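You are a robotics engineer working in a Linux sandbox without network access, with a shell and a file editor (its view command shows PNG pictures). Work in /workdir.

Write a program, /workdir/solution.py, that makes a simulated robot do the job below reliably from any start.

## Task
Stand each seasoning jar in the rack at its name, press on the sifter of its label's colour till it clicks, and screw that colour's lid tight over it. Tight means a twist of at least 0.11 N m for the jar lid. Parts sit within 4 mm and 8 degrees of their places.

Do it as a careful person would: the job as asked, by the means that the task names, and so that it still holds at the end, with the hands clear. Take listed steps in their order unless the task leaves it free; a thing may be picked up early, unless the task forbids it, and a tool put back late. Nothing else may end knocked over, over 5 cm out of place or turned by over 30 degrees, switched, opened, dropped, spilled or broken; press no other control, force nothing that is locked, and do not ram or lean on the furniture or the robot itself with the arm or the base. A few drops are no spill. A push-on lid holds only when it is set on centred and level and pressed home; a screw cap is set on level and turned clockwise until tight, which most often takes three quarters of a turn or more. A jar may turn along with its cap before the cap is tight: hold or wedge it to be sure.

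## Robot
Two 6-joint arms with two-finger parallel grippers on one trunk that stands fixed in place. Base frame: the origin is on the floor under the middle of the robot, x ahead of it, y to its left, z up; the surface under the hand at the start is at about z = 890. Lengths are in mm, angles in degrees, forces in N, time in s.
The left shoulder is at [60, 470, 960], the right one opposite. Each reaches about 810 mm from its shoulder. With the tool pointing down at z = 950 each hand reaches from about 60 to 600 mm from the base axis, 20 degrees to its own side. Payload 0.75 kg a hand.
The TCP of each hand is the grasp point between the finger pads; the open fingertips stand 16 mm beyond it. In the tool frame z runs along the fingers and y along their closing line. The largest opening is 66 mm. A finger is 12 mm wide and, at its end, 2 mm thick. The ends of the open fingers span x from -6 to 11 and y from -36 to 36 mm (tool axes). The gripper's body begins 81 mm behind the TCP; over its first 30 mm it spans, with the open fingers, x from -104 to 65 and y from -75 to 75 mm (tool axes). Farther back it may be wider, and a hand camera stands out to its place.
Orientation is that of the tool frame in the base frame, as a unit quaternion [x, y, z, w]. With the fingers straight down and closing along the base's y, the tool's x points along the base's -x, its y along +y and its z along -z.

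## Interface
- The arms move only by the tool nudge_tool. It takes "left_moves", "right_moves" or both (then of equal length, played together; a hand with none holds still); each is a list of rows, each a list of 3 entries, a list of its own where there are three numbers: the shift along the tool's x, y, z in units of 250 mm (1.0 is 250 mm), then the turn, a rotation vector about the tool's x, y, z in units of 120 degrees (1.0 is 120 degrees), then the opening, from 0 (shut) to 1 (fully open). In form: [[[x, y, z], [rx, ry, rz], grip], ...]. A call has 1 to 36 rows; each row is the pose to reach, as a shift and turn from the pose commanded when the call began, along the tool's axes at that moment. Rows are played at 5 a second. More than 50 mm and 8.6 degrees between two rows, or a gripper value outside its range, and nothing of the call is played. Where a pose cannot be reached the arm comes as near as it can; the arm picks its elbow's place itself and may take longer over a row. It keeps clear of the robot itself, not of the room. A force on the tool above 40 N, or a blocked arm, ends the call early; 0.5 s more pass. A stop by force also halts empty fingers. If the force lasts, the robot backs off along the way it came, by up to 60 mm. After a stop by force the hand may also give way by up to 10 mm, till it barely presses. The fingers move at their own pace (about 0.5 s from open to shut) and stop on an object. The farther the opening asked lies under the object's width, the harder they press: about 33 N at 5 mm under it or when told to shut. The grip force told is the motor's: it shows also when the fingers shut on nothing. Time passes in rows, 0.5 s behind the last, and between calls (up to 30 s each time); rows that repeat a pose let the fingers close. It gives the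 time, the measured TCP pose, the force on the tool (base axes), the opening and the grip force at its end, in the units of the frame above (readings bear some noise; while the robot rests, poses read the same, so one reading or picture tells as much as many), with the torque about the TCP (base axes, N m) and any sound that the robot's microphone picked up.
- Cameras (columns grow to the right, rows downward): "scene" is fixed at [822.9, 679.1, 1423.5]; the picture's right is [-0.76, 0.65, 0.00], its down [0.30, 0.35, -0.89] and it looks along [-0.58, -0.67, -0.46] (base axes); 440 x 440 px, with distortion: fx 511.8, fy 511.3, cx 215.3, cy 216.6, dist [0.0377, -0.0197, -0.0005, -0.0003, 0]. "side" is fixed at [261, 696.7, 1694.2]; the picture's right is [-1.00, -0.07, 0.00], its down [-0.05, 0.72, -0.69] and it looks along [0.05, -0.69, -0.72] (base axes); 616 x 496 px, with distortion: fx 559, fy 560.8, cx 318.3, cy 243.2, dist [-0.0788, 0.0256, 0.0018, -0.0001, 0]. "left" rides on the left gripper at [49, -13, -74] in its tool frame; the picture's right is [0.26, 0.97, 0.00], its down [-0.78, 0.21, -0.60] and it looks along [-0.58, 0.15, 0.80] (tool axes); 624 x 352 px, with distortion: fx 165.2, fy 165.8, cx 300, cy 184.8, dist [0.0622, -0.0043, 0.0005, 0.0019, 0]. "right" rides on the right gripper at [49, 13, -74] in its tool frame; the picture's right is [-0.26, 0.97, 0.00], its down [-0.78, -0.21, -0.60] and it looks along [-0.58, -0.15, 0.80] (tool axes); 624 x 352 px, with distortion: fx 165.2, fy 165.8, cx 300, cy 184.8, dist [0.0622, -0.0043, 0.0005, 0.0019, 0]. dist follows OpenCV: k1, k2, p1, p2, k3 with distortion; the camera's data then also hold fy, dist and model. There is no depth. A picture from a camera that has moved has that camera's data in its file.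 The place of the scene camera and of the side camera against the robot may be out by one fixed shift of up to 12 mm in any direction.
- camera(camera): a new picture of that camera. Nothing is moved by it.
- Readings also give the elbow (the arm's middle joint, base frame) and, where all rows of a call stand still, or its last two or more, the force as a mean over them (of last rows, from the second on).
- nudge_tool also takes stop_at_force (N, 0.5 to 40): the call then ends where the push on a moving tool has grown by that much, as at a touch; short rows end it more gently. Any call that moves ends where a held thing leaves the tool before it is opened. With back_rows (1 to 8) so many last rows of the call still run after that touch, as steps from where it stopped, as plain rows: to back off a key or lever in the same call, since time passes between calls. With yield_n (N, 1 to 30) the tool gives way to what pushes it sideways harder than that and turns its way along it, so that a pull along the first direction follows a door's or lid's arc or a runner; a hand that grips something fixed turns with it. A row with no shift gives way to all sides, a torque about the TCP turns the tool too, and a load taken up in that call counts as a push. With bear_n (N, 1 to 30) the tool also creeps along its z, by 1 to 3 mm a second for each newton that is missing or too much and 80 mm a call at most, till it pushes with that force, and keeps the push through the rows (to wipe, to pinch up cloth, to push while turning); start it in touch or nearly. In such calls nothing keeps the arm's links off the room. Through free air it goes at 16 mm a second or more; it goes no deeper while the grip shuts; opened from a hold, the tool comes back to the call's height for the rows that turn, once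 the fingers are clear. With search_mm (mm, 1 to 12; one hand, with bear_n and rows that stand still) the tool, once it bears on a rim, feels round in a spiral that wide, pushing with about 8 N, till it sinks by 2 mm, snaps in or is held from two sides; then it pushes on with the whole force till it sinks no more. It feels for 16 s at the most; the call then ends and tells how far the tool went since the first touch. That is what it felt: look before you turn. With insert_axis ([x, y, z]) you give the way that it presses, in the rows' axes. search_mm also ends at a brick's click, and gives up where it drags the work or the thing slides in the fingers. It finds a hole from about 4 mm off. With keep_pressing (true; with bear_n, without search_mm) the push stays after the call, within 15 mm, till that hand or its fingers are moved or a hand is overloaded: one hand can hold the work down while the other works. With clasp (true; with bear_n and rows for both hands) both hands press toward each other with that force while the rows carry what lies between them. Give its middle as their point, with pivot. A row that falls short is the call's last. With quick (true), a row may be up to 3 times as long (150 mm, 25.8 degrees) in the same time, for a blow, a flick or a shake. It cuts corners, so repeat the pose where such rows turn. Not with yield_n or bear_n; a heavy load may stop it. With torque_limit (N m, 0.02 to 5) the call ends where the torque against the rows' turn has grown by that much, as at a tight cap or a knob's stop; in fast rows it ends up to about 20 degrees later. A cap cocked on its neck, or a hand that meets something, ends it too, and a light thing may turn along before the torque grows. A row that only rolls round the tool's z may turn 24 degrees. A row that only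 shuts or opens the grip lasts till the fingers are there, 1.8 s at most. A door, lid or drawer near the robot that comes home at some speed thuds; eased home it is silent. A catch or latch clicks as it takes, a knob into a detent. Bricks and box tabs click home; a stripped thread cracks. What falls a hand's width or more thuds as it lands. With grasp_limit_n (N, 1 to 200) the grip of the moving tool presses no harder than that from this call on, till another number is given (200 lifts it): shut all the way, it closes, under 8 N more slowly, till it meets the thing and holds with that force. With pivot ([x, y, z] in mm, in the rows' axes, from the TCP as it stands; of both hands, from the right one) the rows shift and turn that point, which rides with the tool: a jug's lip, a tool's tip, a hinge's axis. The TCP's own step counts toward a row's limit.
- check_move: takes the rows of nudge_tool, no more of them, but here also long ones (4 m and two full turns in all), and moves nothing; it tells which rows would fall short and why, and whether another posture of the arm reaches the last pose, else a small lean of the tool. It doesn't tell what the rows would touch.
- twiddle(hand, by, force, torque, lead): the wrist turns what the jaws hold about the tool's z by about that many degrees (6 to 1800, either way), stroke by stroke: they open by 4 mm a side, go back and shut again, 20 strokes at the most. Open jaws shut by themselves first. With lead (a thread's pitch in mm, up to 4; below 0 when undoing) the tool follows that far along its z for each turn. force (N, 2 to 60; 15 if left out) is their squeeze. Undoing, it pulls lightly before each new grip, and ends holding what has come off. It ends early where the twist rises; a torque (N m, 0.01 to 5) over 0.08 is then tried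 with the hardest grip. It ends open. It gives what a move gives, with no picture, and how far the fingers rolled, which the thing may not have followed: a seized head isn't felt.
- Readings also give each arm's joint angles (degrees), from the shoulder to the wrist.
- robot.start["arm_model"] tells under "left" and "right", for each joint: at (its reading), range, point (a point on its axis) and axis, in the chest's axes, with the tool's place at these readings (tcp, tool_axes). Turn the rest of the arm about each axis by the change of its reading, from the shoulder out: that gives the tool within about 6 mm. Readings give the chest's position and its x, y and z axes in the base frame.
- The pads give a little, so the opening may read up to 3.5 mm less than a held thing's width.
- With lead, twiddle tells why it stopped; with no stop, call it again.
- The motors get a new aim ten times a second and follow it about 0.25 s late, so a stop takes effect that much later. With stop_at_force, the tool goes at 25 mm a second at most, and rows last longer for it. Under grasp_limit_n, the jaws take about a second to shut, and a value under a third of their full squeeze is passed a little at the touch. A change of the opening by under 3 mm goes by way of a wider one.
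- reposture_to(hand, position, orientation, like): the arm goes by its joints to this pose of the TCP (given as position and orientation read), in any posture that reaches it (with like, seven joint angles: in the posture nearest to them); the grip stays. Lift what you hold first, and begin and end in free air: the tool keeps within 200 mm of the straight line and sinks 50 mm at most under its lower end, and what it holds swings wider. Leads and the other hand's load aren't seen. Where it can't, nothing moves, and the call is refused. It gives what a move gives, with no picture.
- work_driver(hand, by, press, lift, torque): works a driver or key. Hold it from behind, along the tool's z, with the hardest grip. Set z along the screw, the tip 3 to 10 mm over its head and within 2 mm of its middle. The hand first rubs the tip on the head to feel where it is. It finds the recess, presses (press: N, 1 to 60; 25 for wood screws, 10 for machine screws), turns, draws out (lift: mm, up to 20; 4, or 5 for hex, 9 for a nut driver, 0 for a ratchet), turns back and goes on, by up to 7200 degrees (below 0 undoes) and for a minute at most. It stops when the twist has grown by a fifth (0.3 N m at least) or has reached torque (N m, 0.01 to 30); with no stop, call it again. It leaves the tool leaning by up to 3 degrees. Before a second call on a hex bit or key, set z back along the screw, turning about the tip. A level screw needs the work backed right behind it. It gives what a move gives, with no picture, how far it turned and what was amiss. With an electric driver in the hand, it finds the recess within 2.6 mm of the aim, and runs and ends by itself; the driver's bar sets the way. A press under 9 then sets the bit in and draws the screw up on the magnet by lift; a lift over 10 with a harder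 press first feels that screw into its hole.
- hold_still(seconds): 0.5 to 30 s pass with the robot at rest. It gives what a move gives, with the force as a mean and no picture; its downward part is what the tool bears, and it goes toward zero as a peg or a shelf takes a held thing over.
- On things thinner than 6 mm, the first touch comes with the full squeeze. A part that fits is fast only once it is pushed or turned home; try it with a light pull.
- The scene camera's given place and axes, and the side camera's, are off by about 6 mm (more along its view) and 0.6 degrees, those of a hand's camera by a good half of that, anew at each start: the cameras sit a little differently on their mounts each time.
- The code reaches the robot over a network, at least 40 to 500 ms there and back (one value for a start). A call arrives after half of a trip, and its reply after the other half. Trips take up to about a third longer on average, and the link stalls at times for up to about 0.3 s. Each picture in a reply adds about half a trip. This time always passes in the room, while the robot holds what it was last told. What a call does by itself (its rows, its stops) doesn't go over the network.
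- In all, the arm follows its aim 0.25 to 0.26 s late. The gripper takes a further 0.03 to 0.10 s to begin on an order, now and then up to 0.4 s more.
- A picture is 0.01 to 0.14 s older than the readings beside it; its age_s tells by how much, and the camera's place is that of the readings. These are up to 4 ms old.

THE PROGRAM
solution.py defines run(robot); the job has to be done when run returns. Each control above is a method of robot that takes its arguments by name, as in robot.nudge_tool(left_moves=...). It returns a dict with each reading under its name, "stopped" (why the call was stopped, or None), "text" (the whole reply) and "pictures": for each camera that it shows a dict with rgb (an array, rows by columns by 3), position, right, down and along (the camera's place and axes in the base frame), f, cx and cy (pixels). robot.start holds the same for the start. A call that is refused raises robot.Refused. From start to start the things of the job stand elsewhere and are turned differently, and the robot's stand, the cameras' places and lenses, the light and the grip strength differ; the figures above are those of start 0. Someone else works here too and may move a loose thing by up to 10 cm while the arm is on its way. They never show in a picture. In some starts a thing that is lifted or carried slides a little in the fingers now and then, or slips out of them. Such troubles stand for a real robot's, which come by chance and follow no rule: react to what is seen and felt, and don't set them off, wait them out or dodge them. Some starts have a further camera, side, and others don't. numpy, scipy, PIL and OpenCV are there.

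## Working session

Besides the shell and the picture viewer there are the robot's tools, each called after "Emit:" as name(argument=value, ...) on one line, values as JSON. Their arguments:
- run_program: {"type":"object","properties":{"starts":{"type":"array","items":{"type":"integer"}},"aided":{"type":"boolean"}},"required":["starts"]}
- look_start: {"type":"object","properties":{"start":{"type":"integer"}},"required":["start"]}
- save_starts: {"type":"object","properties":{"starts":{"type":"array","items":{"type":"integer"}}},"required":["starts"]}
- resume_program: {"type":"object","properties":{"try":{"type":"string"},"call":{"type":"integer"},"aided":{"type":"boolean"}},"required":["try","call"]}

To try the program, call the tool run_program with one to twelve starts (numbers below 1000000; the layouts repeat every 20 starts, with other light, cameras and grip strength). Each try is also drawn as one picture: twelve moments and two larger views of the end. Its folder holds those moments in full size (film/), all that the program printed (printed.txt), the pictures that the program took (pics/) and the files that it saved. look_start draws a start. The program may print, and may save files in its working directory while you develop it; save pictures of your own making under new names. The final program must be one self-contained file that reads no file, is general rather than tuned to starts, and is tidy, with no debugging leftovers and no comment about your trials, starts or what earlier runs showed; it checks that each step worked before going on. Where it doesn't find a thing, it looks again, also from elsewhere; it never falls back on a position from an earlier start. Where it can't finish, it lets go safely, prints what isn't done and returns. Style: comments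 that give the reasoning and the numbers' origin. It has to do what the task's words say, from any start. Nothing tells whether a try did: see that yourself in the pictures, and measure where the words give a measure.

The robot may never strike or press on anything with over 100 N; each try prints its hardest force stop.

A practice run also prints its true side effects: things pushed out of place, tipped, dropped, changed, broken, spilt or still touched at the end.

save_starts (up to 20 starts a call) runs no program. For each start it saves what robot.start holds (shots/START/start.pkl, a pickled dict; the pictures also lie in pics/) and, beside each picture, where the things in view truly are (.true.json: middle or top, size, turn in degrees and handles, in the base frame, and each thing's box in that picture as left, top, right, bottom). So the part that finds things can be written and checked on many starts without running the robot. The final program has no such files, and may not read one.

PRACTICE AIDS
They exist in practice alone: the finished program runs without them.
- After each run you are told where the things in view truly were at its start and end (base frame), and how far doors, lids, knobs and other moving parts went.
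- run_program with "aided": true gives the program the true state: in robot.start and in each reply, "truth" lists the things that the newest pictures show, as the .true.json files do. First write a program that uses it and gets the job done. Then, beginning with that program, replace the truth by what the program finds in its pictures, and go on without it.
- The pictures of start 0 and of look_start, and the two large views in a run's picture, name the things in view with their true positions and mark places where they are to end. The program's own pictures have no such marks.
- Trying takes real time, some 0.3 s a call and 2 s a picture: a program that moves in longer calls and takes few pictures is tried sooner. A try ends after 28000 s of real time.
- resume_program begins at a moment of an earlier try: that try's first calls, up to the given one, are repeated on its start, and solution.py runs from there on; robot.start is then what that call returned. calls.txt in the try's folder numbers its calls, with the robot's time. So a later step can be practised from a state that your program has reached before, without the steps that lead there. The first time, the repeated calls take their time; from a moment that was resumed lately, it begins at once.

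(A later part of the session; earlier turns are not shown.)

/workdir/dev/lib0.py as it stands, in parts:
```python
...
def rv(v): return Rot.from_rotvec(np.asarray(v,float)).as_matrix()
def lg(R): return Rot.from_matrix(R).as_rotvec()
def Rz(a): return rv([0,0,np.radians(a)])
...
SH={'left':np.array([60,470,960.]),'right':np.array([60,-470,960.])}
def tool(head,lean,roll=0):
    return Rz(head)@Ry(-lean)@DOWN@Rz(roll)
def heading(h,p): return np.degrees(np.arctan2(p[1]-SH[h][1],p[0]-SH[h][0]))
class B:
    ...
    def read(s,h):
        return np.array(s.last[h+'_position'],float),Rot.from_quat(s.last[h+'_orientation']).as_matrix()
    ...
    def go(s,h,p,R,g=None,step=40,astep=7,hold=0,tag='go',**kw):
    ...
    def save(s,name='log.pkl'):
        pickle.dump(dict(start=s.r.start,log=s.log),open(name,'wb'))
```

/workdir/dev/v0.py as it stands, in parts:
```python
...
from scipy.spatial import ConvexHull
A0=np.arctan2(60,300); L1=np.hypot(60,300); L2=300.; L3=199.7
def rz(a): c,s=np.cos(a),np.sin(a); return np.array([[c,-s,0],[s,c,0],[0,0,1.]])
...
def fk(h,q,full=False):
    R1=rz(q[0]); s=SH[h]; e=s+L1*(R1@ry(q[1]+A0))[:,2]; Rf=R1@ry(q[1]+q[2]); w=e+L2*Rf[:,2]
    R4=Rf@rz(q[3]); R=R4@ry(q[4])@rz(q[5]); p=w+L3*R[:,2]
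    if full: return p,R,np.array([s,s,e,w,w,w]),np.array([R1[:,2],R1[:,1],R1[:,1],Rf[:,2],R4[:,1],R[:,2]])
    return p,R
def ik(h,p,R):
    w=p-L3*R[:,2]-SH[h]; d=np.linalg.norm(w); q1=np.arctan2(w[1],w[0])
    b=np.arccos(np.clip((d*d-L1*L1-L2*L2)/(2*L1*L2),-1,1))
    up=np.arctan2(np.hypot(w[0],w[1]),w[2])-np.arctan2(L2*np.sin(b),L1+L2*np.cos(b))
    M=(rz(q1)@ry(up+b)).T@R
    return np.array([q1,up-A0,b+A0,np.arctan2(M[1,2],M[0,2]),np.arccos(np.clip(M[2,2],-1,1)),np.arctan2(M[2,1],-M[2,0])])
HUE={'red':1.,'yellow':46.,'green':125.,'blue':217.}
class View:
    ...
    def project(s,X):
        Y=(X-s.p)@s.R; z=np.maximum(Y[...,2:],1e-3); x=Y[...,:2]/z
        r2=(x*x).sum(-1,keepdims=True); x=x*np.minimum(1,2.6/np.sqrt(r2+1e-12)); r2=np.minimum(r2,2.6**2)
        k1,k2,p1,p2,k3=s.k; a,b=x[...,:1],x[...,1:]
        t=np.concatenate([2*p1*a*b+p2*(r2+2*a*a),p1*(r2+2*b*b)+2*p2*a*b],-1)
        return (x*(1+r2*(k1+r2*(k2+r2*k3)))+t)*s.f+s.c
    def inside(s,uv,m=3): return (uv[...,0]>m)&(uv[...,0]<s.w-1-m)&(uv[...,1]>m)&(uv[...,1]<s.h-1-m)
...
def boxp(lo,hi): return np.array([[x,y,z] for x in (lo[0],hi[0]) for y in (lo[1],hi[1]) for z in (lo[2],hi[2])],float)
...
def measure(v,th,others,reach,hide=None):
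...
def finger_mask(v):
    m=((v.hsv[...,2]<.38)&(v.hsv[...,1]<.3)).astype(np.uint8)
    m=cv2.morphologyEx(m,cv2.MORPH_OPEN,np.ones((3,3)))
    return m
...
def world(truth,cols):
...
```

View /tmp/a.png

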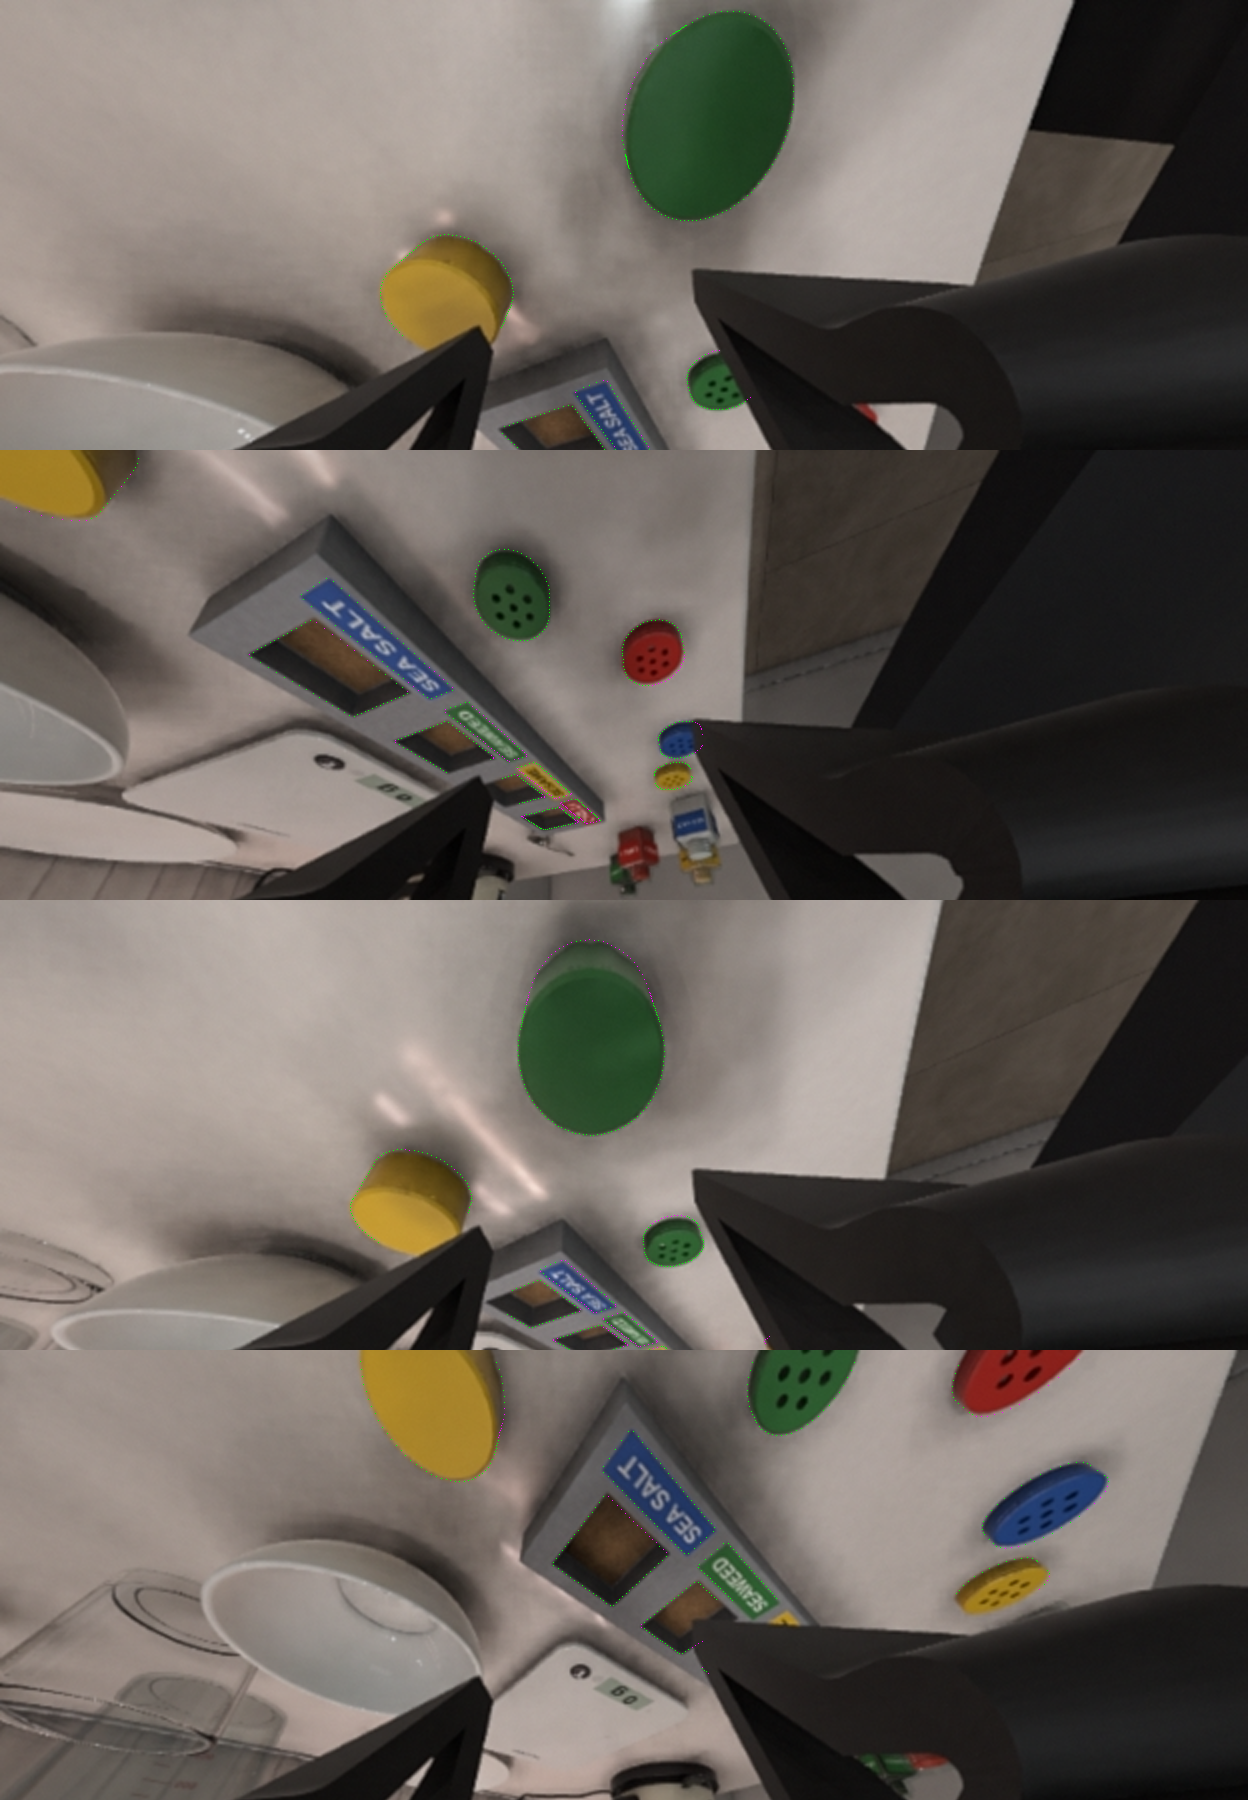

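```bash
cd /workdir/dev; cp /tmp/a.png /tmp/a5.png; python3 t4.py 005_start6 >o6.txt; python3 t4.py 004_start0 > o0.txt; cat > t5.py <<'E'
from v0 import *
import sys
# true camera = FK(q + offsets + compliance * gravity lever) * mount error
def levers(h,q):
    p,R,P,A=fk(h,q,True); w=P[3]; e=P[2]; s=P[0]
    com=[(s+e)/2,(e+w)/2+(w-e)*.15,w+R[:,2]*70-R[:,0]*15]; m=[.8,.9,.8]
    tau=np.zeros(6)
    for j in range(6):
        for k in range(3):
            if (k==0 and j>1) or (k==1 and j>2): continue
            tau[j]+=A[j]@np.cross((com[k]-P[j])/1000,[0,0,-9.81*m[k]])
    return tau
for run in ['005_start5','005_start6','004_start0']:
  O=pickle.load(open(f'poses_{run}.pkl','rb'))
  for h in SH:
    E=[o for o in O if o['h']==h and o['frac']>.5 and o['n']>130]
    for name,use in (('off',0),('off+grav',1),('off+grav+fric',2)):
        A=[];b=[];Ws=[]
        for o in E:
            q=ik(h,o['pr'],o['Rr']); p,R,P,Ax=fk(h,q,True)
            J=np.vstack([np.cross(Ax,o['p0']-P).T,Ax.T])*np.pi/180
            qc=ik(h,*o['cmd']); 
            M=np.zeros((6,6)); M[:3,:3]=R; M[3:,3:]=R*np.pi/180
            B=np.zeros((6,6)); B[:3,:3]=np.eye(3); B[3:,3:]=np.eye(3)*np.pi/180; B[:3,3:]=np.cross(np.eye(3),o['p0']-SH[h]).T*np.pi/180
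            A.append(np.hstack([J,M,B,J*levers(h,q)*(use>0),J*np.degrees(qc-q)*(use>1)])); b.append(np.r_[o['p']-o['p0'],lg(o['R']@o['R0'].T)])
            Ws.append(np.linalg.inv(o['cov']*2+np.diag([.5**2]*3+[.003**2]*3)))
        sd=np.array([3.]*6+[2.5]*3+[.35]*3+[1.]*3+[.2]*3+[2.]*6+[1.]*6)
        H=sum(a.T@W@a for a,W in zip(A,Ws))+np.diag(sd**-2); x=np.linalg.solve(H,sum(a.T@W@y for a,W,y in zip(A,Ws,b)))
        r=np.array([y-a@x for a,y in zip(A,b)]); r[:,3:]*=57.3
        print(run,h,len(E),name,'rms',r.std(0),'\n    off',x[:6],'mount',x[6:12],'base',x[12:18],('\n    grav',x[18:24],'fr',x[24:]) if use==2 else '')
E
python3 t5.py
```

```text
005_start5 left 42 off rms [1.59 0.59 1.31 0.2  0.49 0.13] 
    off [ 0.16  0.23  0.09 -0.71 -0.76 -1.6 ] mount [ 0.59  0.09 -0.25 -0.26 -0.23 -0.02] base [-3.32  0.78 -0.93  0.16 -0.45  0.  ] 
005_start5 left 42 off+grav rms [1.57 0.59 1.33 0.2  0.47 0.13] 
    off [ 0.16  0.34 -0.22 -0.69 -0.81 -1.61] mount [ 0.91  0.12 -1.31 -0.24 -0.02 -0.02] base [-3.59  0.99 -1.44  0.21 -0.39  0.  ] 
005_start5 left 42 off+grav+fric rms [1.55 0.58 1.33 0.2  0.47 0.13] 
    off [ 0.14  0.41 -0.35 -0.57 -0.75 -1.65] mount [ 0.93  0.16 -1.24 -0.25 -0.01 -0.02] base [-3.69  1.17 -1.72  0.23 -0.37  0.  ] ('\n    grav', array([ 0.  , -0.02,  0.05, -1.01, -0.47,  0.13]), 'fr', array([-0.02,  0.01,  0.04, -0.2 ,  0.14, -0.12]))
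005_start5 right 46 off rms [1.11 1.04 1.33 0.23 0.52 0.2 ] 
    off [ 1.69  0.33 -0.05 -5.18  0.91 -1.75] mount [-0.67  2.52 -4.6  -0.47 -0.09 -0.07] base [ 4.61  3.74  0.44 -0.38 -0.3   0.01] 
005_start5 right 46 off+grav rms [1.01 1.06 1.3  0.25 0.46 0.18] 
    off [ 1.75  0.15 -2.75 -5.35  0.9  -1.69] mount [-0.13  2.6  -6.63 -0.47  0.55 -0.07] base [ 3.9   2.94 -1.62 -0.53  0.02  0.01] 
005_start5 right 46 off+grav+fric rms [1.02 1.06 1.26 0.25 0.46 0.18] 
    off [ 1.76  0.27 -3.19 -5.36  0.93 -1.68] mount [-0.11  2.56 -6.63 -0.47  0.58 -0.06] base [ 3.83  2.88 -1.61 -0.51  0.02  0.01] ('\n    grav', array([ 0.  ,  0.  ,  0.62, -2.49, -1.33,  0.12]), 'fr', array([0.02, 0.03, 0.08, 0.03, 0.15, 0.05]))
005_start6 left 46 off rms [1.2  0.59 1.06 0.17 0.33 0.1 ] 
    off [-0.31 -0.65 -0.11  1.2   0.6  -0.9 ] mount [-2.09 -0.99  1.8  -0.26 -0.04 -0.  ] base [ 1.76 -2.25 -0.54 -0.05  0.84 -0.  ] 
005_start6 left 46 off+grav rms [1.19 0.58 1.05 0.16 0.32 0.09] 
    off [-0.3  -0.48  0.79  1.18  0.44 -0.9 ] mount [-1.87 -0.94  2.13 -0.23 -0.03 -0.01] base [ 1.66 -2.08  0.22 -0.    0.81 -0.  ] 
005_start6 left 46 off+grav+fric rms [1.19 0.57 1.05 0.16 0.32 0.08] 
    off [-0.3  -0.47  0.88  1.21  0.41 -0.91] mount [-1.87 -0.94  2.12 -0.22 -0.02 -0.  ] base [ 1.64 -1.97  0.38  0.02  0.82 -0.  ] ('\n    grav', array([ 0.  , -0.02, -0.24, -0.18,  0.58,  0.02]), 'fr', array([-0.01, -0.01, -0.03, -0.08, -0.05,  0.06]))
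005_start6 right 46 off rms [0.74 0.82 0.76 0.24 0.24 0.16] 
    off [ 0.49 -0.57  0.5  -0.53 -2.83 -0.97] mount [-1.87 -0.55  0.41  0.36  0.19 -0.01] base [-6.28  0.13  0.11 -0.49  0.04  0.  ] 
005_start6 right 46 off+grav rms [0.76 0.81 0.75 0.24 0.24 0.16] 
    off [ 0.52 -0.79  2.42 -0.45 -2.81 -0.94] mount [-1.94 -0.49  0.38  0.36  0.1  -0.01] base [-5.36  0.24 -0.02 -0.49 -0.06  0.  ] 
005_start6 right 46 off+grav+fric rms [0.74 0.81 0.73 0.23 0.25 0.16] 
    off [ 0.52 -0.81  2.32 -0.46 -2.83 -0.94] mount [-1.93 -0.48  0.41  0.36  0.09 -0.01] base [-5.34  0.34  0.07 -0.48 -0.06  0.  ] ('\n    grav', array([ 0.  ,  0.03, -0.38,  0.36,  0.03,  0.01]), 'fr', array([-0.03,  0.01, -0.03,  0.01, -0.09, -0.01]))
004_start0 left 9 off rms [1.17 1.06 1.03 0.17 0.73 0.15] 
    off [-0.47 -0.26  0.14  0.47 -1.85 -1.56] mount [-0.47  2.58  0.5  -0.04 -0.92 -0.07] base [-4.5   0.13 -1.22  0.27 -0.49 -0.  ] 
004_start0 left 9 off+grav rms [1.18 0.98 1.   0.27 0.6  0.14] 
    off [-0.44  0.19  2.31  0.31 -1.83 -1.53] mount [ 0.27  2.5  -1.38 -0.11 -0.76 -0.07] base [-4.46  0.53 -1.1   0.35 -0.53 -0.  ] 
004_start0 left 9 off+grav+fric rms [1.12 0.97 0.98 0.18 0.59 0.13] 
    off [-0.62  0.09  2.62 -0.55 -2.13 -1.72] mount [ 0.4   2.84 -1.37 -0.11 -0.57 -0.08] base [-3.86  1.14 -0.88  0.33 -0.45 -0.  ] ('\n    grav', array([ 0.  , -0.02, -0.57, -3.38, -0.81,  0.  ]), 'fr', array([ 0.05,  0.06,  0.15, -1.14,  0.29,  0.15]))
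004_start0 right 20 off rms [0.99 0.89 1.   0.31 0.54 0.22] 
    off [-0.61  0.18 -0.31  1.67 -1.09 -0.65] mount [-2.73  0.9   1.67 -0.79 -0.87 -0.04] base [-4.66 -0.5  -1.16 -0.23 -0.38 -0.  ] 
004_start0 right 20 off+grav rms [0.88 0.84 0.96 0.28 0.45 0.22] 
    off [-0.63  0.77 -0.    1.69 -1.31 -0.68] mount [-1.76  0.81 -0.53 -0.83 -0.6  -0.03] base [-5.17 -0.81 -1.34 -0.28 -0.4  -0.  ] 
004_start0 right 20 off+grav+fric rms [0.88 0.86 0.92 0.27 0.42 0.21] 
    off [-0.61  0.81 -0.2   1.67 -1.22 -0.66] mount [-1.67  0.88 -0.4  -0.86 -0.62 -0.03] base [-5.01 -1.04 -1.45 -0.33 -0.38 -0.  ] ('\n    grav', array([ 0.  , -0.05, -0.07, -3.08, -1.28,  0.09]), 'fr', array([-0.08,  0.01,  0.02, -0.11,  0.22, -0.19]))
```

```bash
cd /workdir/dev; cat > t6.py <<'E'
from v0 import *
import sys, scipy.sparse as sp
names=['lid_rt','lid_zt','lid_rb','sif_rt','sif_zt','sif_rb','pitch','pock_u','pock_w','pock_v','lab_u','lab_w','lab_v','lab_z','b_lid','b_sif','b_lab','b_dark','du','dv']
def geo(m):
    th=m['th']; Xl=m['Xl']; n=len(Xl); J=np.zeros((n,len(names))); gN=(m['g']*m['N']).sum(1); gl=m['g']@th.R; Nl=m['N']@th.R
    I=names.index
    if th.kind in('lid','sifter'):
        k=th.kind[:3]; f=Xl[:,2]/(27 if k=='lid' else 11)
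        J[:,I(k+'_rt')]=gN*f; J[:,I(k+'_rb')]=gN*(1-f); J[:,I(k+'_zt')]=gl[:,2]*f; J[:,I('b_'+k)]=1
    else:
        J[:,I('pitch')]=gl[:,0]*(np.round(Xl[:,0]/72-.5)+.5); k='pock' if m['c']=='dark' else 'lab'
        J[:,I(k+'_u')]=gN*np.abs(Nl[:,0]); J[:,I(k+'_w')]=gN*np.abs(Nl[:,1]); J[:,I(k+'_v')]=gl[:,1]
        if k=='lab': J[:,I('lab_z')]=gl[:,2]
        J[:,I('b_dark' if k=='pock' else 'b_lab')]=1
    J[:,I('du')]=m['n'][:,0]; J[:,I('dv')]=m['n'][:,1]
    return J
for run in ['005_start5','005_start6','004_start0']:
    D=pickle.load(open(f'../runs/{run}/log.pkl','rb')); L=D['log']; O=[o for o in pickle.load(open(f'poses_{run}.pkl','rb')) if o['frac']>.5 and o['n']>130]
    rows=[];ds=[];ws=[]; nc=len(O); ng=len(names); T=world(D['start']['truth'],None); nt=len(T); N=nc*6+nt*3+ng
    for ci,o in enumerate(O):
        h=o['h']; v=View(L[o['i']]['r']['pictures'][h]); v.p,v.R=o['p'],o['R']
        if run.startswith('004'): T[5].p[:2]=(279,-56) if o['i']>36 else (344,-75)
        hide=cv2.dilate(finger_mask(v),np.ones((3,3)))*0.
        hide=hide.astype(np.float32)
        poly=np.array([[0,225],[60,215],[243,155],[257,175],[222,352],[0,352]]),np.array([[352,126],[624,120],[624,352],[460,352],[352,155]])
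        if h=='left': poly=np.array([[0,125],[252,128],[252,155],[145,352],[0,352]]),np.array([[358,157],[540,225],[624,250],[624,352],[385,352],[346,180]])
        cv2.fillPoly(hide,[p.astype(np.int32) for p in poly],1)
        for ti,t in enumerate(T):
            if run.startswith('004') and ti==5: continue
            for m in measure(v,t,T,2,hide):
                ok=m['ok']; J=np.zeros((len(ok),N)); g=m['g']
                J[:,ci*6:ci*6+6]=-np.hstack([g,np.cross(m['X']-v.p,g)]); k=nc*6+ti*3
                J[:,k:k+2]=g[:,:2]; J[:,k+2]=np.cross(m['X']-t.p,g)[:,2]*(t.kind=='rack'); J[:,-ng:]=geo(m)
                rows.append(sp.csr_matrix(J[ok])); ds.append(m['d'][ok]); ws.append(m['w'][ok])
    J=sp.vstack(rows).tocsr(); d=np.concatenate(ds); w=np.concatenate(ws)
    sd=np.r_[[10,10,10,.1,.1,.1]*nc,[.03,.03,.0005]*nt,[1]*ng]; x=np.zeros(N)
    sd[nc*6:nc*6+nt*3]*=3
    for it in range(8):
        r=d-J@x; W=w/(1+(r/(.8 if it<3 else .4))**2)**2/.4**2/8
        H=(J.T@J.multiply(W[:,None])).toarray()+np.diag(sd**-2.); x=np.linalg.solve(H,J.T@(W*d))
    print(run,'rms',np.sqrt(np.mean(r[np.abs(r)<1]**2)).round(3),dict(zip(names,x[-ng:].round(2).tolist())))
    print(x[nc*6:nc*6+nt*3].reshape(-1,3)[[0,5,6,7,8,9]].T)
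    for ci,o in enumerate(O):
        o['p']=o['p']+x[ci*6:ci*6+3]; o['R']=rv(x[ci*6+3:ci*6+6])@o['R']
    pickle.dump(O,open(f'poses2_{run}.pkl','wb'))
E
python3 t6.py; sed -i "s/poses_{run}/poses2_{run}/" t5.py; python3 t5.py | grep -E "off rms|fric rms"
cat > t7.py <<'E'
from v0 import *
for run,h in [('005_start5','right'),('005_start5','left'),('005_start6','right')]:
  O=pickle.load(open(f'poses2_{run}.pkl','rb'))
  E=[o for o in O if o['h']==h]; rows=[]
  for k,o in enumerate(E):
    if k and np.linalg.norm(o['pr']-E[k-1]['pr'])<15: continue
    dR=o['R']@o['R0'].T; Rt=dR@o['Rr']; pt=o['p']+dR@(o['pr']-o['p0'])
    q=ik(h,o['pr'],o['Rr']); qt=ik(h,pt,Rt)
    rows.append(np.r_[np.degrees(q),np.degrees(q[1]+q[2]+q[4]),rz(-q[0])@(pt-o['pr']),np.degrees(rz(-q[0])@lg(dR))])
  rows=np.array(rows); print(run,h); np.set_printoptions(precision=1)
  print(rows[np.argsort(rows[:,6])][::2])
E
python3 t7.py
```

```text
005_start5 rms 0.227 {'lid_rt': -0.14, 'lid_zt': -1.02, 'lid_rb': -0.52, 'sif_rt': -0.03, 'sif_zt': -0.94, 'sif_rb': -0.19, 'pitch': -0.03, 'pock_u': 0.41, 'pock_w': 0.51, 'pock_v': -0.71, 'lab_u': -0.15, 'lab_w': -0.12, 'lab_v': 0.26, 'lab_z': 0.37, 'b_lid': -0.11, 'b_sif': 0.04, 'b_lab': 0.09, 'b_dark': -0.27, 'du': -0.27, 'dv': -0.66}
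[[-0.01  0.17  0.01 -0.03 -0.03 -0.01]
 [ 0.15 -0.36 -0.03 -0.09  0.03  0.19]
 [-0.    0.    0.    0.    0.    0.  ]]
005_start6 rms 0.234 {'lid_rt': -0.16, 'lid_zt': -0.93, 'lid_rb': -0.3, 'sif_rt': 0.14, 'sif_zt': -0.84, 'sif_rb': -0.02, 'pitch': 0.02, 'pock_u': 0.35, 'pock_w': 0.42, 'pock_v': -0.71, 'lab_u': -0.46, 'lab_w': -0.35, 'lab_v': 0.06, 'lab_z': 0.62, 'b_lid': -0.2, 'b_sif': -0.17, 'b_lab': 0.51, 'b_dark': -0.27, 'du': -0.24, 'dv': -0.62}
[[ 0.    0.14 -0.03 -0.08 -0.03  0.08]
 [-0.05  0.09 -0.03  0.15  0.02  0.21]
 [-0.    0.    0.    0.    0.    0.  ]]
004_start0 rms 0.217 {'lid_rt': -0.03, 'lid_zt': -0.62, 'lid_rb': -0.61, 'sif_rt': 0.01, 'sif_zt': -0.73, 'sif_rb': -0.17, 'pitch': 0.05, 'pock_u': 0.3, 'pock_w': 0.4, 'pock_v': -1.28, 'lab_u': -0.06, 'lab_w': -0.04, 'lab_v': -0.39, 'lab_z': 0.39, 'b_lid': -0.09, 'b_sif': -0.03, 'b_lab': 0.03, 'b_dark': -0.17, 'du': -0.48, 'dv': 0.04}
[[-0.01  0.   -0.04 -0.02 -0.02  0.04]
 [ 0.01  0.   -0.01  0.    0.03 -0.02]
 [-0.    0.    0.    0.    0.    0.  ]]
005_start5 left 42 off rms [0.39 0.28 0.24 0.05 0.1  0.04] 
005_start5 left 42 off+grav+fric rms [0.39 0.27 0.24 0.04 0.1  0.04] 
005_start5 right 46 off rms [0.32 0.48 0.35 0.09 0.12 0.09] 
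005_start5 right 46 off+grav+fric rms [0.34 0.43 0.35 0.09 0.11 0.09] 
005_start6 left 46 off rms [0.57 0.26 0.4  0.07 0.18 0.03] 
005_start6 left 46 off+grav+fric rms [0.56 0.25 0.41 0.06 0.18 0.03] 
005_start6 right 46 off rms [0.35 0.43 0.38 0.11 0.11 0.07] 
005_start6 right 46 off+grav+fric rms [0.32 0.44 0.28 0.1  0.1  0.06] 
004_start0 left 9 off rms [0.26 1.01 0.55 0.11 0.19 0.06] 
004_start0 left 9 off+grav+fric rms [0.37 0.81 0.47 0.11 0.19 0.07] 
004_start0 right 20 off rms [0.66 0.44 0.28 0.06 0.18 0.09] 
004_start0 right 20 off+grav+fric rms [0.66 0.42 0.28 0.05 0.17 0.07] 
005_start5 right
[[ 56.4  34.6  50.4 -22.7  62.8  37.5 147.8   5.9   4.5   4.3  -6.2   1.7   2.6]
 [ 46.7  47.1  32.5  21.5  68.9 -35.8 148.5  -0.3   4.5  -7.9  -6.3   0.7   2.4]
 [ 43.5  27.   67.8 -16.2  57.3  32.2 152.1   5.8   5.1   2.8  -6.1   1.4   3.8]
 [ 33.8  37.6  56.4  19.9  60.1 -38.7 154.2  -1.5   6.2  -6.2  -6.2   0.7   4.1]
 [ 41.9  32.2  52.5  15.7  70.2 -31.1 154.9   0.4   3.4  -5.4  -6.1   1.    3.2]
 [ 36.   38.5  39.1   8.2  78.1 -17.6 155.7   1.6   3.8  -3.   -5.9   1.1   2.4]
 [ 51.   39.   36.1  -2.8  84.2   7.4 159.2   3.6   1.9  -0.3  -5.5   1.4   2.1]
 [ 50.9  39.1  38.8  -2.7  82.1   7.4 160.    3.6   1.8  -0.1  -5.5   1.5   2.4]
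 [ 46.   35.6  55.8  -4.7  71.   16.  162.4   4.2   2.4   0.9  -5.6   1.5   3.6]
 [ 36.3  23.6  68.8   6.8  71.3 -20.6 163.7   0.9   2.5  -2.9  -6.    0.9   4. ]
 [ 50.1  33.8  56.8  -7.6  74.3  26.7 164.9   5.5   1.5   2.   -5.5   1.5   3.5]
 [ 54.4  39.7  46.1 -10.1  80.   36.7 165.8   5.8   0.8   2.6  -5.4   1.5   3. ]
 [ 45.6  27.   67.6  -1.5  76.4  11.7 171.    4.    0.    0.7  -5.1   1.3   4.2]
 [ 41.4  36.4  47.1  -0.7  94.7  18.  178.3   4.5   0.6   0.8  -4.9   1.1   3. ]
 [ 43.2  30.9  53.    0.2  96.2  34.5 180.1   5.5  -0.7   0.8  -4.8   0.9   3. ]
 [ 17.2  42.8  37.6  17.7 119.   43.2 199.4   5.    4.3  -2.5  -4.6   0.1   2.4]]
005_start5 left
[[-30.4   4.2  99.4  -0.8  40.3   0.1 143.9  -0.8  -1.3   0.1  -1.3  -0.6   1.7]
 [-45.5  38.1  43.2  18.5  69.9 -34.5 151.2  -0.1  -2.2  -1.   -1.   -1.    1.3]
 [-35.3  16.   77.4  -5.2  61.5  10.6 155.   -0.7  -1.8  -0.4  -1.   -0.6   1.7]
 [-40.2  25.5  60.7  -9.4  69.4  20.3 155.7  -0.1  -1.9  -0.5  -0.9  -0.4   1.7]
 [-47.   22.7  66.7  12.5  70.8 -33.4 160.2  -0.1  -2.3  -1.2  -0.9  -0.7   1.5]
 [-15.3  23.9  63.9 -25.8  72.9  52.9 160.7  -0.3  -1.    0.7  -0.9   0.    1.8]
 [-27.9  17.6  72.1  -3.5  74.6  10.  164.3  -0.7  -1.6  -0.4  -0.8  -0.5   1.7]
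 [-24.4  29.7  59.3  -4.1  76.7  12.6 165.7  -0.5  -1.3  -0.   -0.7  -0.5   1.8]
 [-37.7  17.9  71.4   4.7  81.1 -27.8 170.3  -1.2  -2.4  -1.4  -0.6  -0.7   1.6]
 [-39.3  29.3  54.6   9.3  87.5 -46.8 171.4  -0.5  -2.5  -1.4  -0.7  -0.7   1.6]
 [-35.3  26.9  55.   -6.5  90.4  35.  172.3  -0.7  -2.1  -0.9  -0.5  -0.7   1.7]
 [-41.7  28.8  54.3  -0.6  93.3   0.1 176.4  -0.9  -2.2  -1.1  -0.3  -0.6   1.6]
 [-31.   37.9  37.7  -0.4 105.5  24.5 181.   -1.   -1.6  -0.9  -0.2  -0.8   1.5]]
005_start6 right
[[ 63.2  12.8  85.3 -27.9  51.6  45.9 149.7   5.8  10.3   3.4  -1.3  -1.3   2.2]
 [ 51.5  22.4  76.2  25.6  52.4 -44.7 151.    4.7   6.5   1.7  -2.2  -2.5  -0.3]
 [ 48.1   5.2  98.9 -19.1  48.4  36.4 152.5   3.5   7.8   3.1  -1.2  -1.8   2.1]
 [ 58.5  29.1  60.  -18.1  64.2  34.9 153.4   5.1   8.2   2.9  -1.4  -1.7   2. ]
 [ 60.1  33.   53.5  -6.7  67.3  14.1 153.8   5.9   8.3   2.1  -1.7  -2.    1.4]
 [ 45.6   0.  100.4  25.6  54.4 -49.2 154.9   3.6   5.5   0.9  -2.   -2.8  -0.1]
 [ 56.6  34.2  53.3  12.2  70.2 -29.8 157.7   6.7   8.6   0.7  -1.9  -2.4   0.3]
 [ 57.4  14.   80.   -3.6  66.1   9.  160.1   6.1   7.2   1.2  -1.3  -2.1   1.5]
 [ 39.6   2.5  97.6   6.8  63.2 -22.4 163.3   4.4   5.8   1.1  -1.7  -2.3   0.9]
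 [ 56.5  23.3  71.5   4.4  71.1 -17.6 165.9   6.    7.8  -0.4  -1.5  -2.4   1.1]
 [ 61.2  17.9  83.  -11.8  65.8  40.3 166.7   5.8   7.1  -0.2  -0.9  -1.8   1.9]
 [ 51.8   8.2  96.7  -2.3  66.6  13.  171.5   5.    6.4  -1.8  -1.3  -2.3   1.6]
 [ 38.4  13.9  88.7   6.3  71.7 -44.8 174.2   4.3   5.9  -1.2  -1.4  -2.5   1. ]
 [ 42.7  24.5  70.8   1.4  81.9 -27.6 177.2   4.1   6.3  -1.9  -1.5  -2.7   1.3]
 [ 15.9  14.4  84.2  14.9 101.7  36.4 200.3  -1.4   1.9  -7.3  -0.6  -2.9   0.6]]
```

```bash
cd /workdir/dev; cat > t8.py <<'E'
from v0 import *
C=[]
for run in ['005_start5','005_start6']:
    D=pickle.load(open(f'../runs/{run}/log.pkl','rb')); L=D['log']; O=pickle.load(open(f'poses2_{run}.pkl','rb'))
    T=world(D['start']['truth'],None)
    for o in O:
        if o['h']!='left' or o['n']<200: continue
        v=View(L[o['i']]['r']['pictures']['left']); v.p,v.R=o['p'],o['R']; v.c=v.c+[-.25,-.64]
        for t in T:
            if t.kind!='jar': continue
            uv=v.project(boxp((-22,-22,0),(22,22,78))@t.R.T+t.p)
            if not v.inside(uv).all() or uv[:,1].max()>165: continue
            eye=(v.p-t.p)@t.R-[0,0,40]
            for k in range(4):
                n=Rz(90*k)[:,0]; C.append((t.colour,(eye@n-22)/np.linalg.norm(eye-22*n)**2,v,t,k))
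ims=[]
for c in HUE:
    S=sorted([x for x in C if x[0]==c],key=lambda x:-x[1]); 
    col=[]
    for _,sc,v,t,k in (S[0],S[len(S)//12+1]) if S else []:
        a,z=np.meshgrid(np.arange(-30,30,1/8),np.arange(85,-5,-1/8)); R=t.R@Rz(90*k)
        P=t.p+22*R[:,0]+a[...,None]*R[:,1]+z[...,None]*[0,0,1]
        uv=v.project(P).astype(np.float32); im=cv2.remap(v.raw[...,::-1],uv,None,cv2.INTER_CUBIC); im=(255*(im/255.)**.6).astype(np.uint8)
        for zz in range(0,81,10): cv2.line(im,(0,(85-zz)*8),(14,(85-zz)*8),(255,255,0),1); cv2.putText(im,str(zz),(16,(85-zz)*8+4),0,.4,(255,255,0))
        for aa in range(-20,21,10): cv2.line(im,((aa+30)*8,700),((aa+30)*8,720),(255,255,0),1)
        col.append(im); print(c,((v.p-t.p)@R).round())
    if col: ims.append(np.vstack(col))
cv2.imwrite('/tmp/a.png',np.hstack(ims))
E
python3 t8.py
```

```text
red [127. -60. 203.]
red [118.   6. 223.]
green [172.  71. 199.]
green [ 198. -112.  235.]
blue [ 35. -10. 199.]
blue [ 10.  35. 199.]
```

View /tmp/a.png

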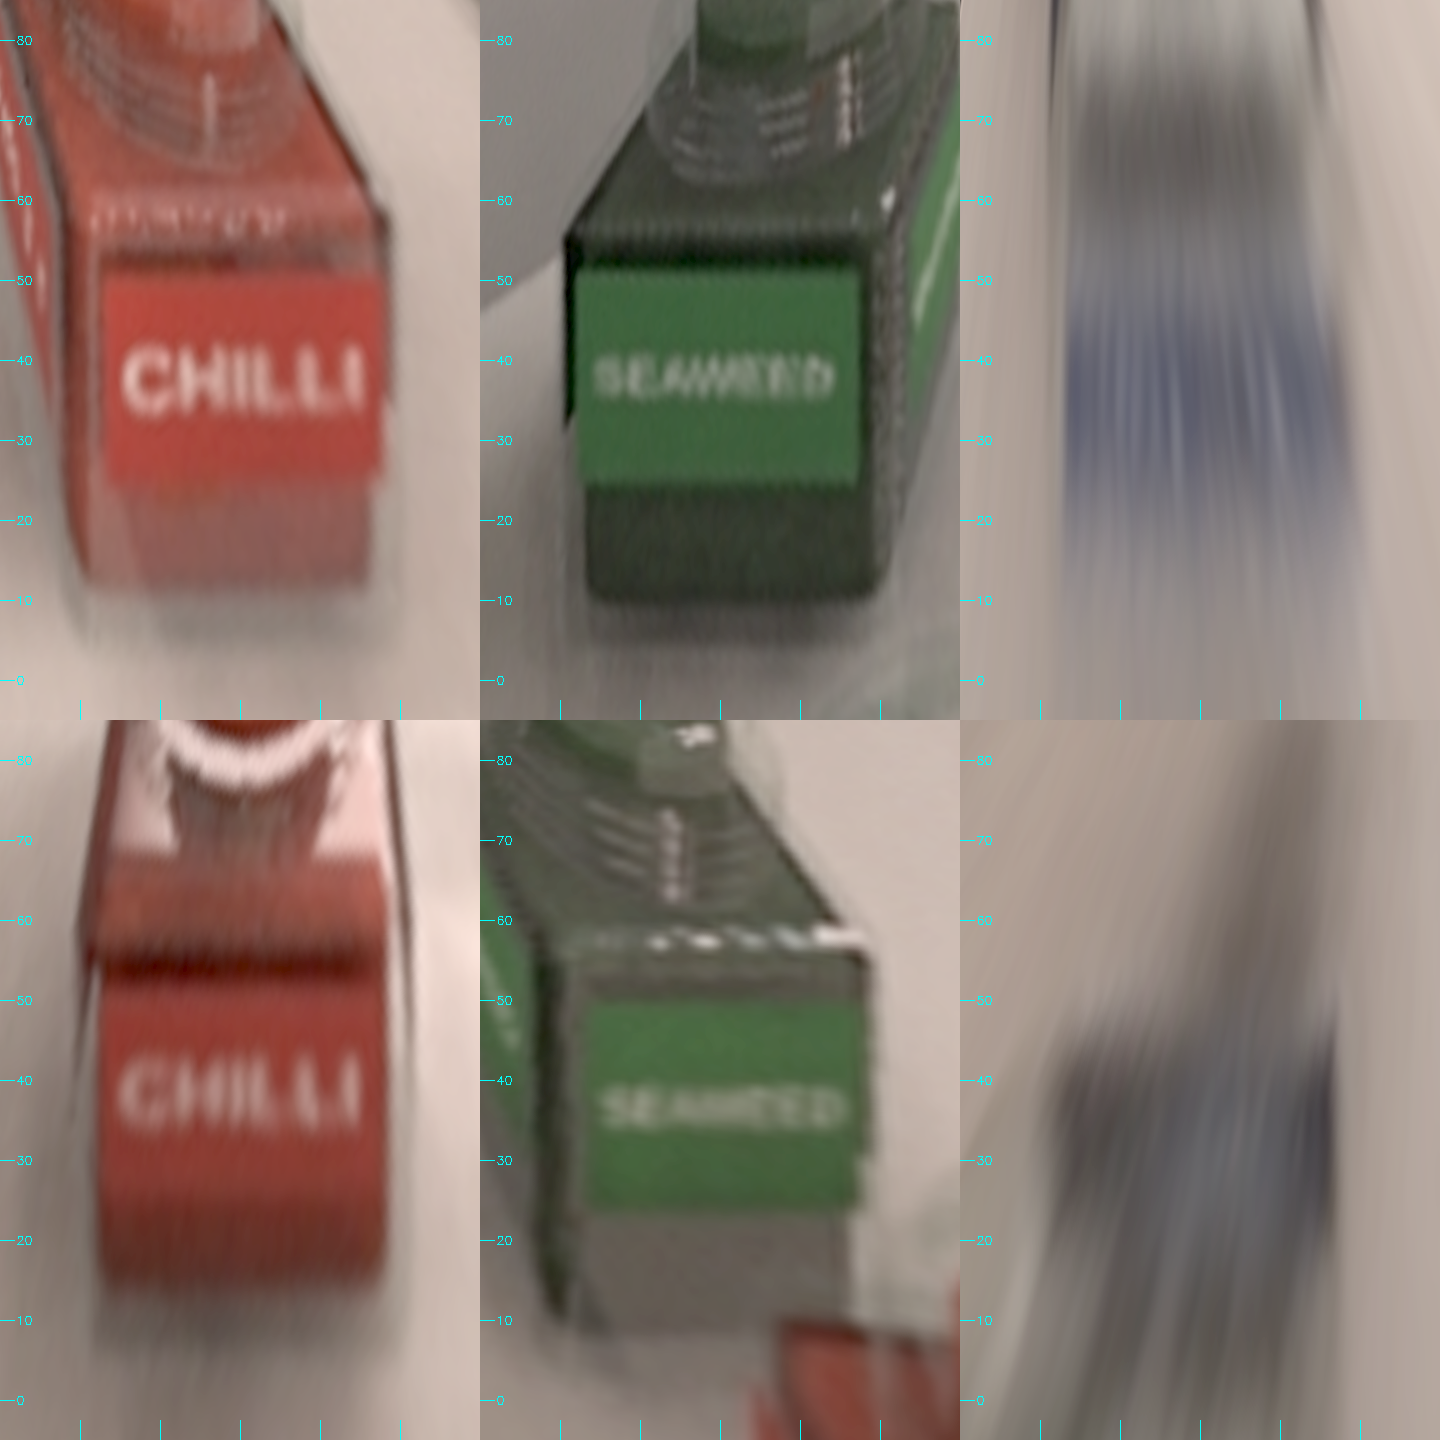

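```bash
cd /workdir/dev; cat > t9.py <<'E'
from v0 import *
exec(open('t5.py').read().split('for run')[0])
np.set_printoptions(precision=2)
for run in ['005_start5','005_start6','004_start0']:
  D=pickle.load(open(f'../runs/{run}/log.pkl','rb')); L=[e for e in D['log'] if 'hand' in e]
  for h,sg in (('left',np.array([-1,1,1,-1,1,-1])),('right',np.ones(6))):
    E=[e for e in L if e['hand']==h]; rows=[]
    for a,b in zip(E[:-1],E[1:]):
        pa,Ra=a['cmd'][h]; pb,Rb=b['cmd'][h]
        if np.linalg.norm(pa-pb)<20: continue
        if np.linalg.norm(pb-L3*Rb[:,2]-SH[h])>600: continue
        f=.75; qm=ik(h,pa+f*(pb-pa),Ra@rv(f*lg(Ra.T@Rb))); qc=ik(h,pb,Rb)
        r=b['r']; q=ik(h,np.array(r[h+'_position']),Rot.from_quat(r[h+'_orientation']).as_matrix()); qj=np.delete(r[h+'_joint angles'],2)*sg
        p,R,P,A=fk(h,q,True); J=np.vstack([np.cross(A,(p-P)/1000).T,A.T]); tau=J.T@np.r_[r[h+'_ft_force'],r[h+'_moment']]
        rows.append(np.r_[np.degrees(qc-qm),np.degrees(qc)-qj,levers(h,q),tau,np.degrees(q)-qj])
    r=np.array(rows); print(run,h,len(r),'ik-joint',r[:,24:].mean(0),r[:,24:].std(0))
    for j in range(6):
        m=np.abs(r[:,j])>.7; s=np.sign(r[m,j]); g=r[m,12+j]; y=r[m,6+j]
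        A=np.stack([s,s*np.abs(g),g,s*0+1],1); x=np.linalg.solve(A.T@A+np.diag([0,.3,.3,0])+1e-6*np.eye(4),A.T@y)
        B=np.stack([y,g,s*0+1],1); k=np.linalg.solve(B.T@B+np.diag([0,.1,0])+1e-6*np.eye(3),B.T@r[m,18+j])
        print('  j',j,m.sum(),'fr,fr*g,g,c',x,'res',(y-A@x).std().round(2),'| g',g.min().round(1),g.max().round(1),'| tau/deg,g,c',k,(r[m,18+j]-B@k).std().round(2))
E
python3 t9.py
```

```text
005_start5 left 29 ik-joint [-0.   -0.1   0.16  0.02 -0.09 -0.06] [0.03 0.05 0.1  0.06 0.08 0.06]
  j 0 26 fr,fr*g,g,c [ 0.02  0.    0.   -0.26] res 0.21 | g 0.0 0.0 | tau/deg,g,c [-0.57  0.   -0.11] 0.55
  j 1 25 fr,fr*g,g,c [ 1.42 -0.11 -0.21  1.13] res 0.27 | g 3.1 9.2 | tau/deg,g,c [ 0.64  0.34 -1.66] 0.52
  j 2 25 fr,fr*g,g,c [-2.19  0.53 -1.07  4.66] res 0.57 | g 4.0 4.4 | tau/deg,g,c [ -0.11   4.05 -16.67] 3.07
  j 3 23 fr,fr*g,g,c [ 0.12 -0.05 -0.09  0.69] res 0.25 | g -0.2 0.3 | tau/deg,g,c [ 0.05  0.19 -0.11] 0.15
  j 4 29 fr,fr*g,g,c [ 0.16 -0.12  0.14 -0.28] res 0.41 | g 0.1 0.4 | tau/deg,g,c [-3.06  3.06 -1.03] 1.87
  j 5 21 fr,fr*g,g,c [ 0.35 -0.    0.   -0.32] res 0.29 | g -0.0 0.0 | tau/deg,g,c [-0.13  0.   -0.04] 0.06
005_start5 right 31 ik-joint [-0.01 -0.11  0.16 -0.   -0.09  0.04] [0.03 0.07 0.13 0.08 0.11 0.08]
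  j 0 26 fr,fr*g,g,c [0.2 0.  0.  0.1] res 0.17 | g 0.0 0.0 | tau/deg,g,c [-0.83  0.   -0.01] 0.71
  j 1 27 fr,fr*g,g,c [ 1.28 -0.08 -0.24  1.37] res 0.34 | g 3.1 9.7 | tau/deg,g,c [ 0.62  0.22 -0.61] 0.74
  j 2 28 fr,fr*g,g,c [-4.43  1.05 -0.41  2.08] res 0.57 | g 3.9 4.4 | tau/deg,g,c [-0.64 -2.03 10.08] 2.84
  j 3 26 fr,fr*g,g,c [ 0.04  0.08 -0.38 -0.31] res 0.18 | g -0.3 0.3 | tau/deg,g,c [0.24 0.3  0.08] 0.15
  j 4 29 fr,fr*g,g,c [ 0.04  0.12 -0.08 -0.37] res 0.3 | g -0.1 0.4 | tau/deg,g,c [-2.27 -0.38 -0.05] 2.33
  j 5 29 fr,fr*g,g,c [ 0.33  0.   -0.    0.11] res 0.19 | g -0.0 0.0 | tau/deg,g,c [-0.18  0.    0.02] 0.06
005_start6 left 31 ik-joint [ 0.   -0.1   0.14  0.   -0.08 -0.04] [0.04 0.04 0.08 0.06 0.07 0.07]
  j 0 26 fr,fr*g,g,c [ 0.08  0.    0.   -0.12] res 0.26 | g 0.0 0.0 | tau/deg,g,c [-0.19  0.    0.05] 0.5
  j 1 25 fr,fr*g,g,c [ 0.82 -0.02 -0.2   1.2 ] res 0.18 | g 3.1 9.2 | tau/deg,g,c [ 1.01  0.36 -1.97] 0.52
  j 2 29 fr,fr*g,g,c [-2.4   0.67 -0.78  3.3 ] res 0.44 | g 3.9 4.5 | tau/deg,g,c [-3.44 -7.12 30.43] 2.33
  j 3 27 fr,fr*g,g,c [ 0.11 -0.17  0.19  0.38] res 0.21 | g -0.3 0.3 | tau/deg,g,c [ 0.09 -0.1  -0.02] 0.19
  j 4 30 fr,fr*g,g,c [ 0.06 -0.14 -0.23 -0.08] res 0.33 | g -0.0 0.4 | tau/deg,g,c [-1.43 -3.53  0.71] 2.3
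  j 5 31 fr,fr*g,g,c [ 0.32 -0.    0.01 -0.1 ] res 0.28 | g -0.0 0.0 | tau/deg,g,c [-0.18  0.01 -0.03] 0.07
005_start6 right 31 ik-joint [-0.   -0.11  0.14 -0.   -0.08  0.06] [0.04 0.04 0.08 0.07 0.09 0.07]
  j 0 25 fr,fr*g,g,c [ 0.12  0.    0.   -0.01] res 0.19 | g 0.0 0.0 | tau/deg,g,c [-0.67  0.   -0.27] 0.58
  j 1 27 fr,fr*g,g,c [ 0.49  0.02 -0.29  1.42] res 0.21 | g 3.1 9.3 | tau/deg,g,c [ 0.69  0.34 -1.5 ] 0.68
  j 2 29 fr,fr*g,g,c [ 0.24  0.01  0.77 -2.89] res 0.47 | g 3.9 4.4 | tau/deg,g,c [ -2.51   4.45 -17.41] 2.73
  j 3 27 fr,fr*g,g,c [ 0.15  0.21 -0.35  0.27] res 0.24 | g -0.3 0.3 | tau/deg,g,c [ 0.27  0.36 -0.04] 0.15
  j 4 27 fr,fr*g,g,c [ 0.22 -0.31 -0.48 -0.38] res 0.36 | g -0.1 0.4 | tau/deg,g,c [-2.17 -3.77  0.29] 1.99
  j 5 30 fr,fr*g,g,c [ 0.32 -0.    0.    0.09] res 0.28 | g -0.0 0.0 | tau/deg,g,c [-0.09  0.    0.01] 0.06
004_start0 left 10 ik-joint [ 0.02 -0.09  0.13 -0.03 -0.08 -0.05] [0.06 0.06 0.07 0.06 0.07 0.05]
  j 0 7 fr,fr*g,g,c [0.11 0.   0.   0.2 ] res 0.18 | g 0.0 0.0 | tau/deg,g,c [-0.01  0.   -0.04] 0.13
  j 1 10 fr,fr*g,g,c [ 0.45  0.03 -0.3   1.42] res 0.34 | g 4.8 9.6 | tau/deg,g,c [ 0.1   0.19 -0.83] 0.59
  j 2 9 fr,fr*g,g,c [ 4.76 -1.09  1.26 -4.94] res 0.61 | g 4.1 4.4 | tau/deg,g,c [ -1.14   8.61 -34.81] 2.19
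numpy/_core/_methods.py:222: RuntimeWarning: Degrees of freedom <= 0 for slice
  ret = _var(a, axis=axis, dtype=dtype, out=out, ddof=ddof,
numpy/_core/_methods.py:180: RuntimeWarning: invalid value encountered in divide
  arrmean = um.true_divide(arrmean, div, out=arrmean,
numpy/_core/_methods.py:214: RuntimeWarning: invalid value encountered in scalar divide
  ret = ret.dtype.type(ret / rcount)
Traceback (most recent call last):
  File "/workdir/dev/t9.py", line 21, in <module>
    print('  j',j,m.sum(),'fr,fr*g,g,c',x,'res',(y-A@x).std().round(2),'| g',g.min().round(1),g.max().round(1),'| tau/deg,g,c',k,(r[m,18+j]-B@k).std().round(2))
                                                                             ~~~~~^^
ValueError: zero-size array to reduction operation minimum which has no identity
```

```bash
cd /workdir/dev; sed -i 's/^A0=np.arctan2(60,300); L1=np.hypot(60,300)/A0=np.arctan2(59.55,300); L1=np.hypot(59.55,300)/' v0.py; sed -n '/^A0=/,/^HUE/p' v0.py > kin0.py; cat > e4.py <<'E'
def run(robot):
    b=B(robot); b.verbose=False
    try:
        park={'left':np.array([300,430,1120.]),'right':np.array([300,-430,1120.])}
        for h in SH: b.go(h,park[h],tool(heading(h,park[h]),0))
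        for h,sg in (('right',-1),('left',1)):
            for k,(d,lean) in enumerate(((380,10),(540,20),(660,38))):
                p=SH[h]+np.array([np.cos(.85),-sg*np.sin(.85),0])*d; p[2]=1040
                R=tool(heading(h,p)+10,lean); b.go(h,p,R); q0=ik(h,p,R)
                for a in [-3,-2,-1,0,-.25,-.5,-.75,-1,-1.25,-1.5,-1.75,-2,-2.5,-3,-2.75,-2.5,-2.25,-2,-1.75,-1.5,-1.25,-1,-.5,0,-2,0]:
                    b.go(h,*fk(h,q0+np.radians(a)*np.array([1,1,-1,1,1,1])),tag=f's{k}'); b.log[-1]['a']=a
            b.go(h,park[h],tool(heading(h,park[h]),0))
    finally:
        b.save()
E
cat lib0.py kin0.py e4.py > ../solution.py
```

```text
(no output)
```

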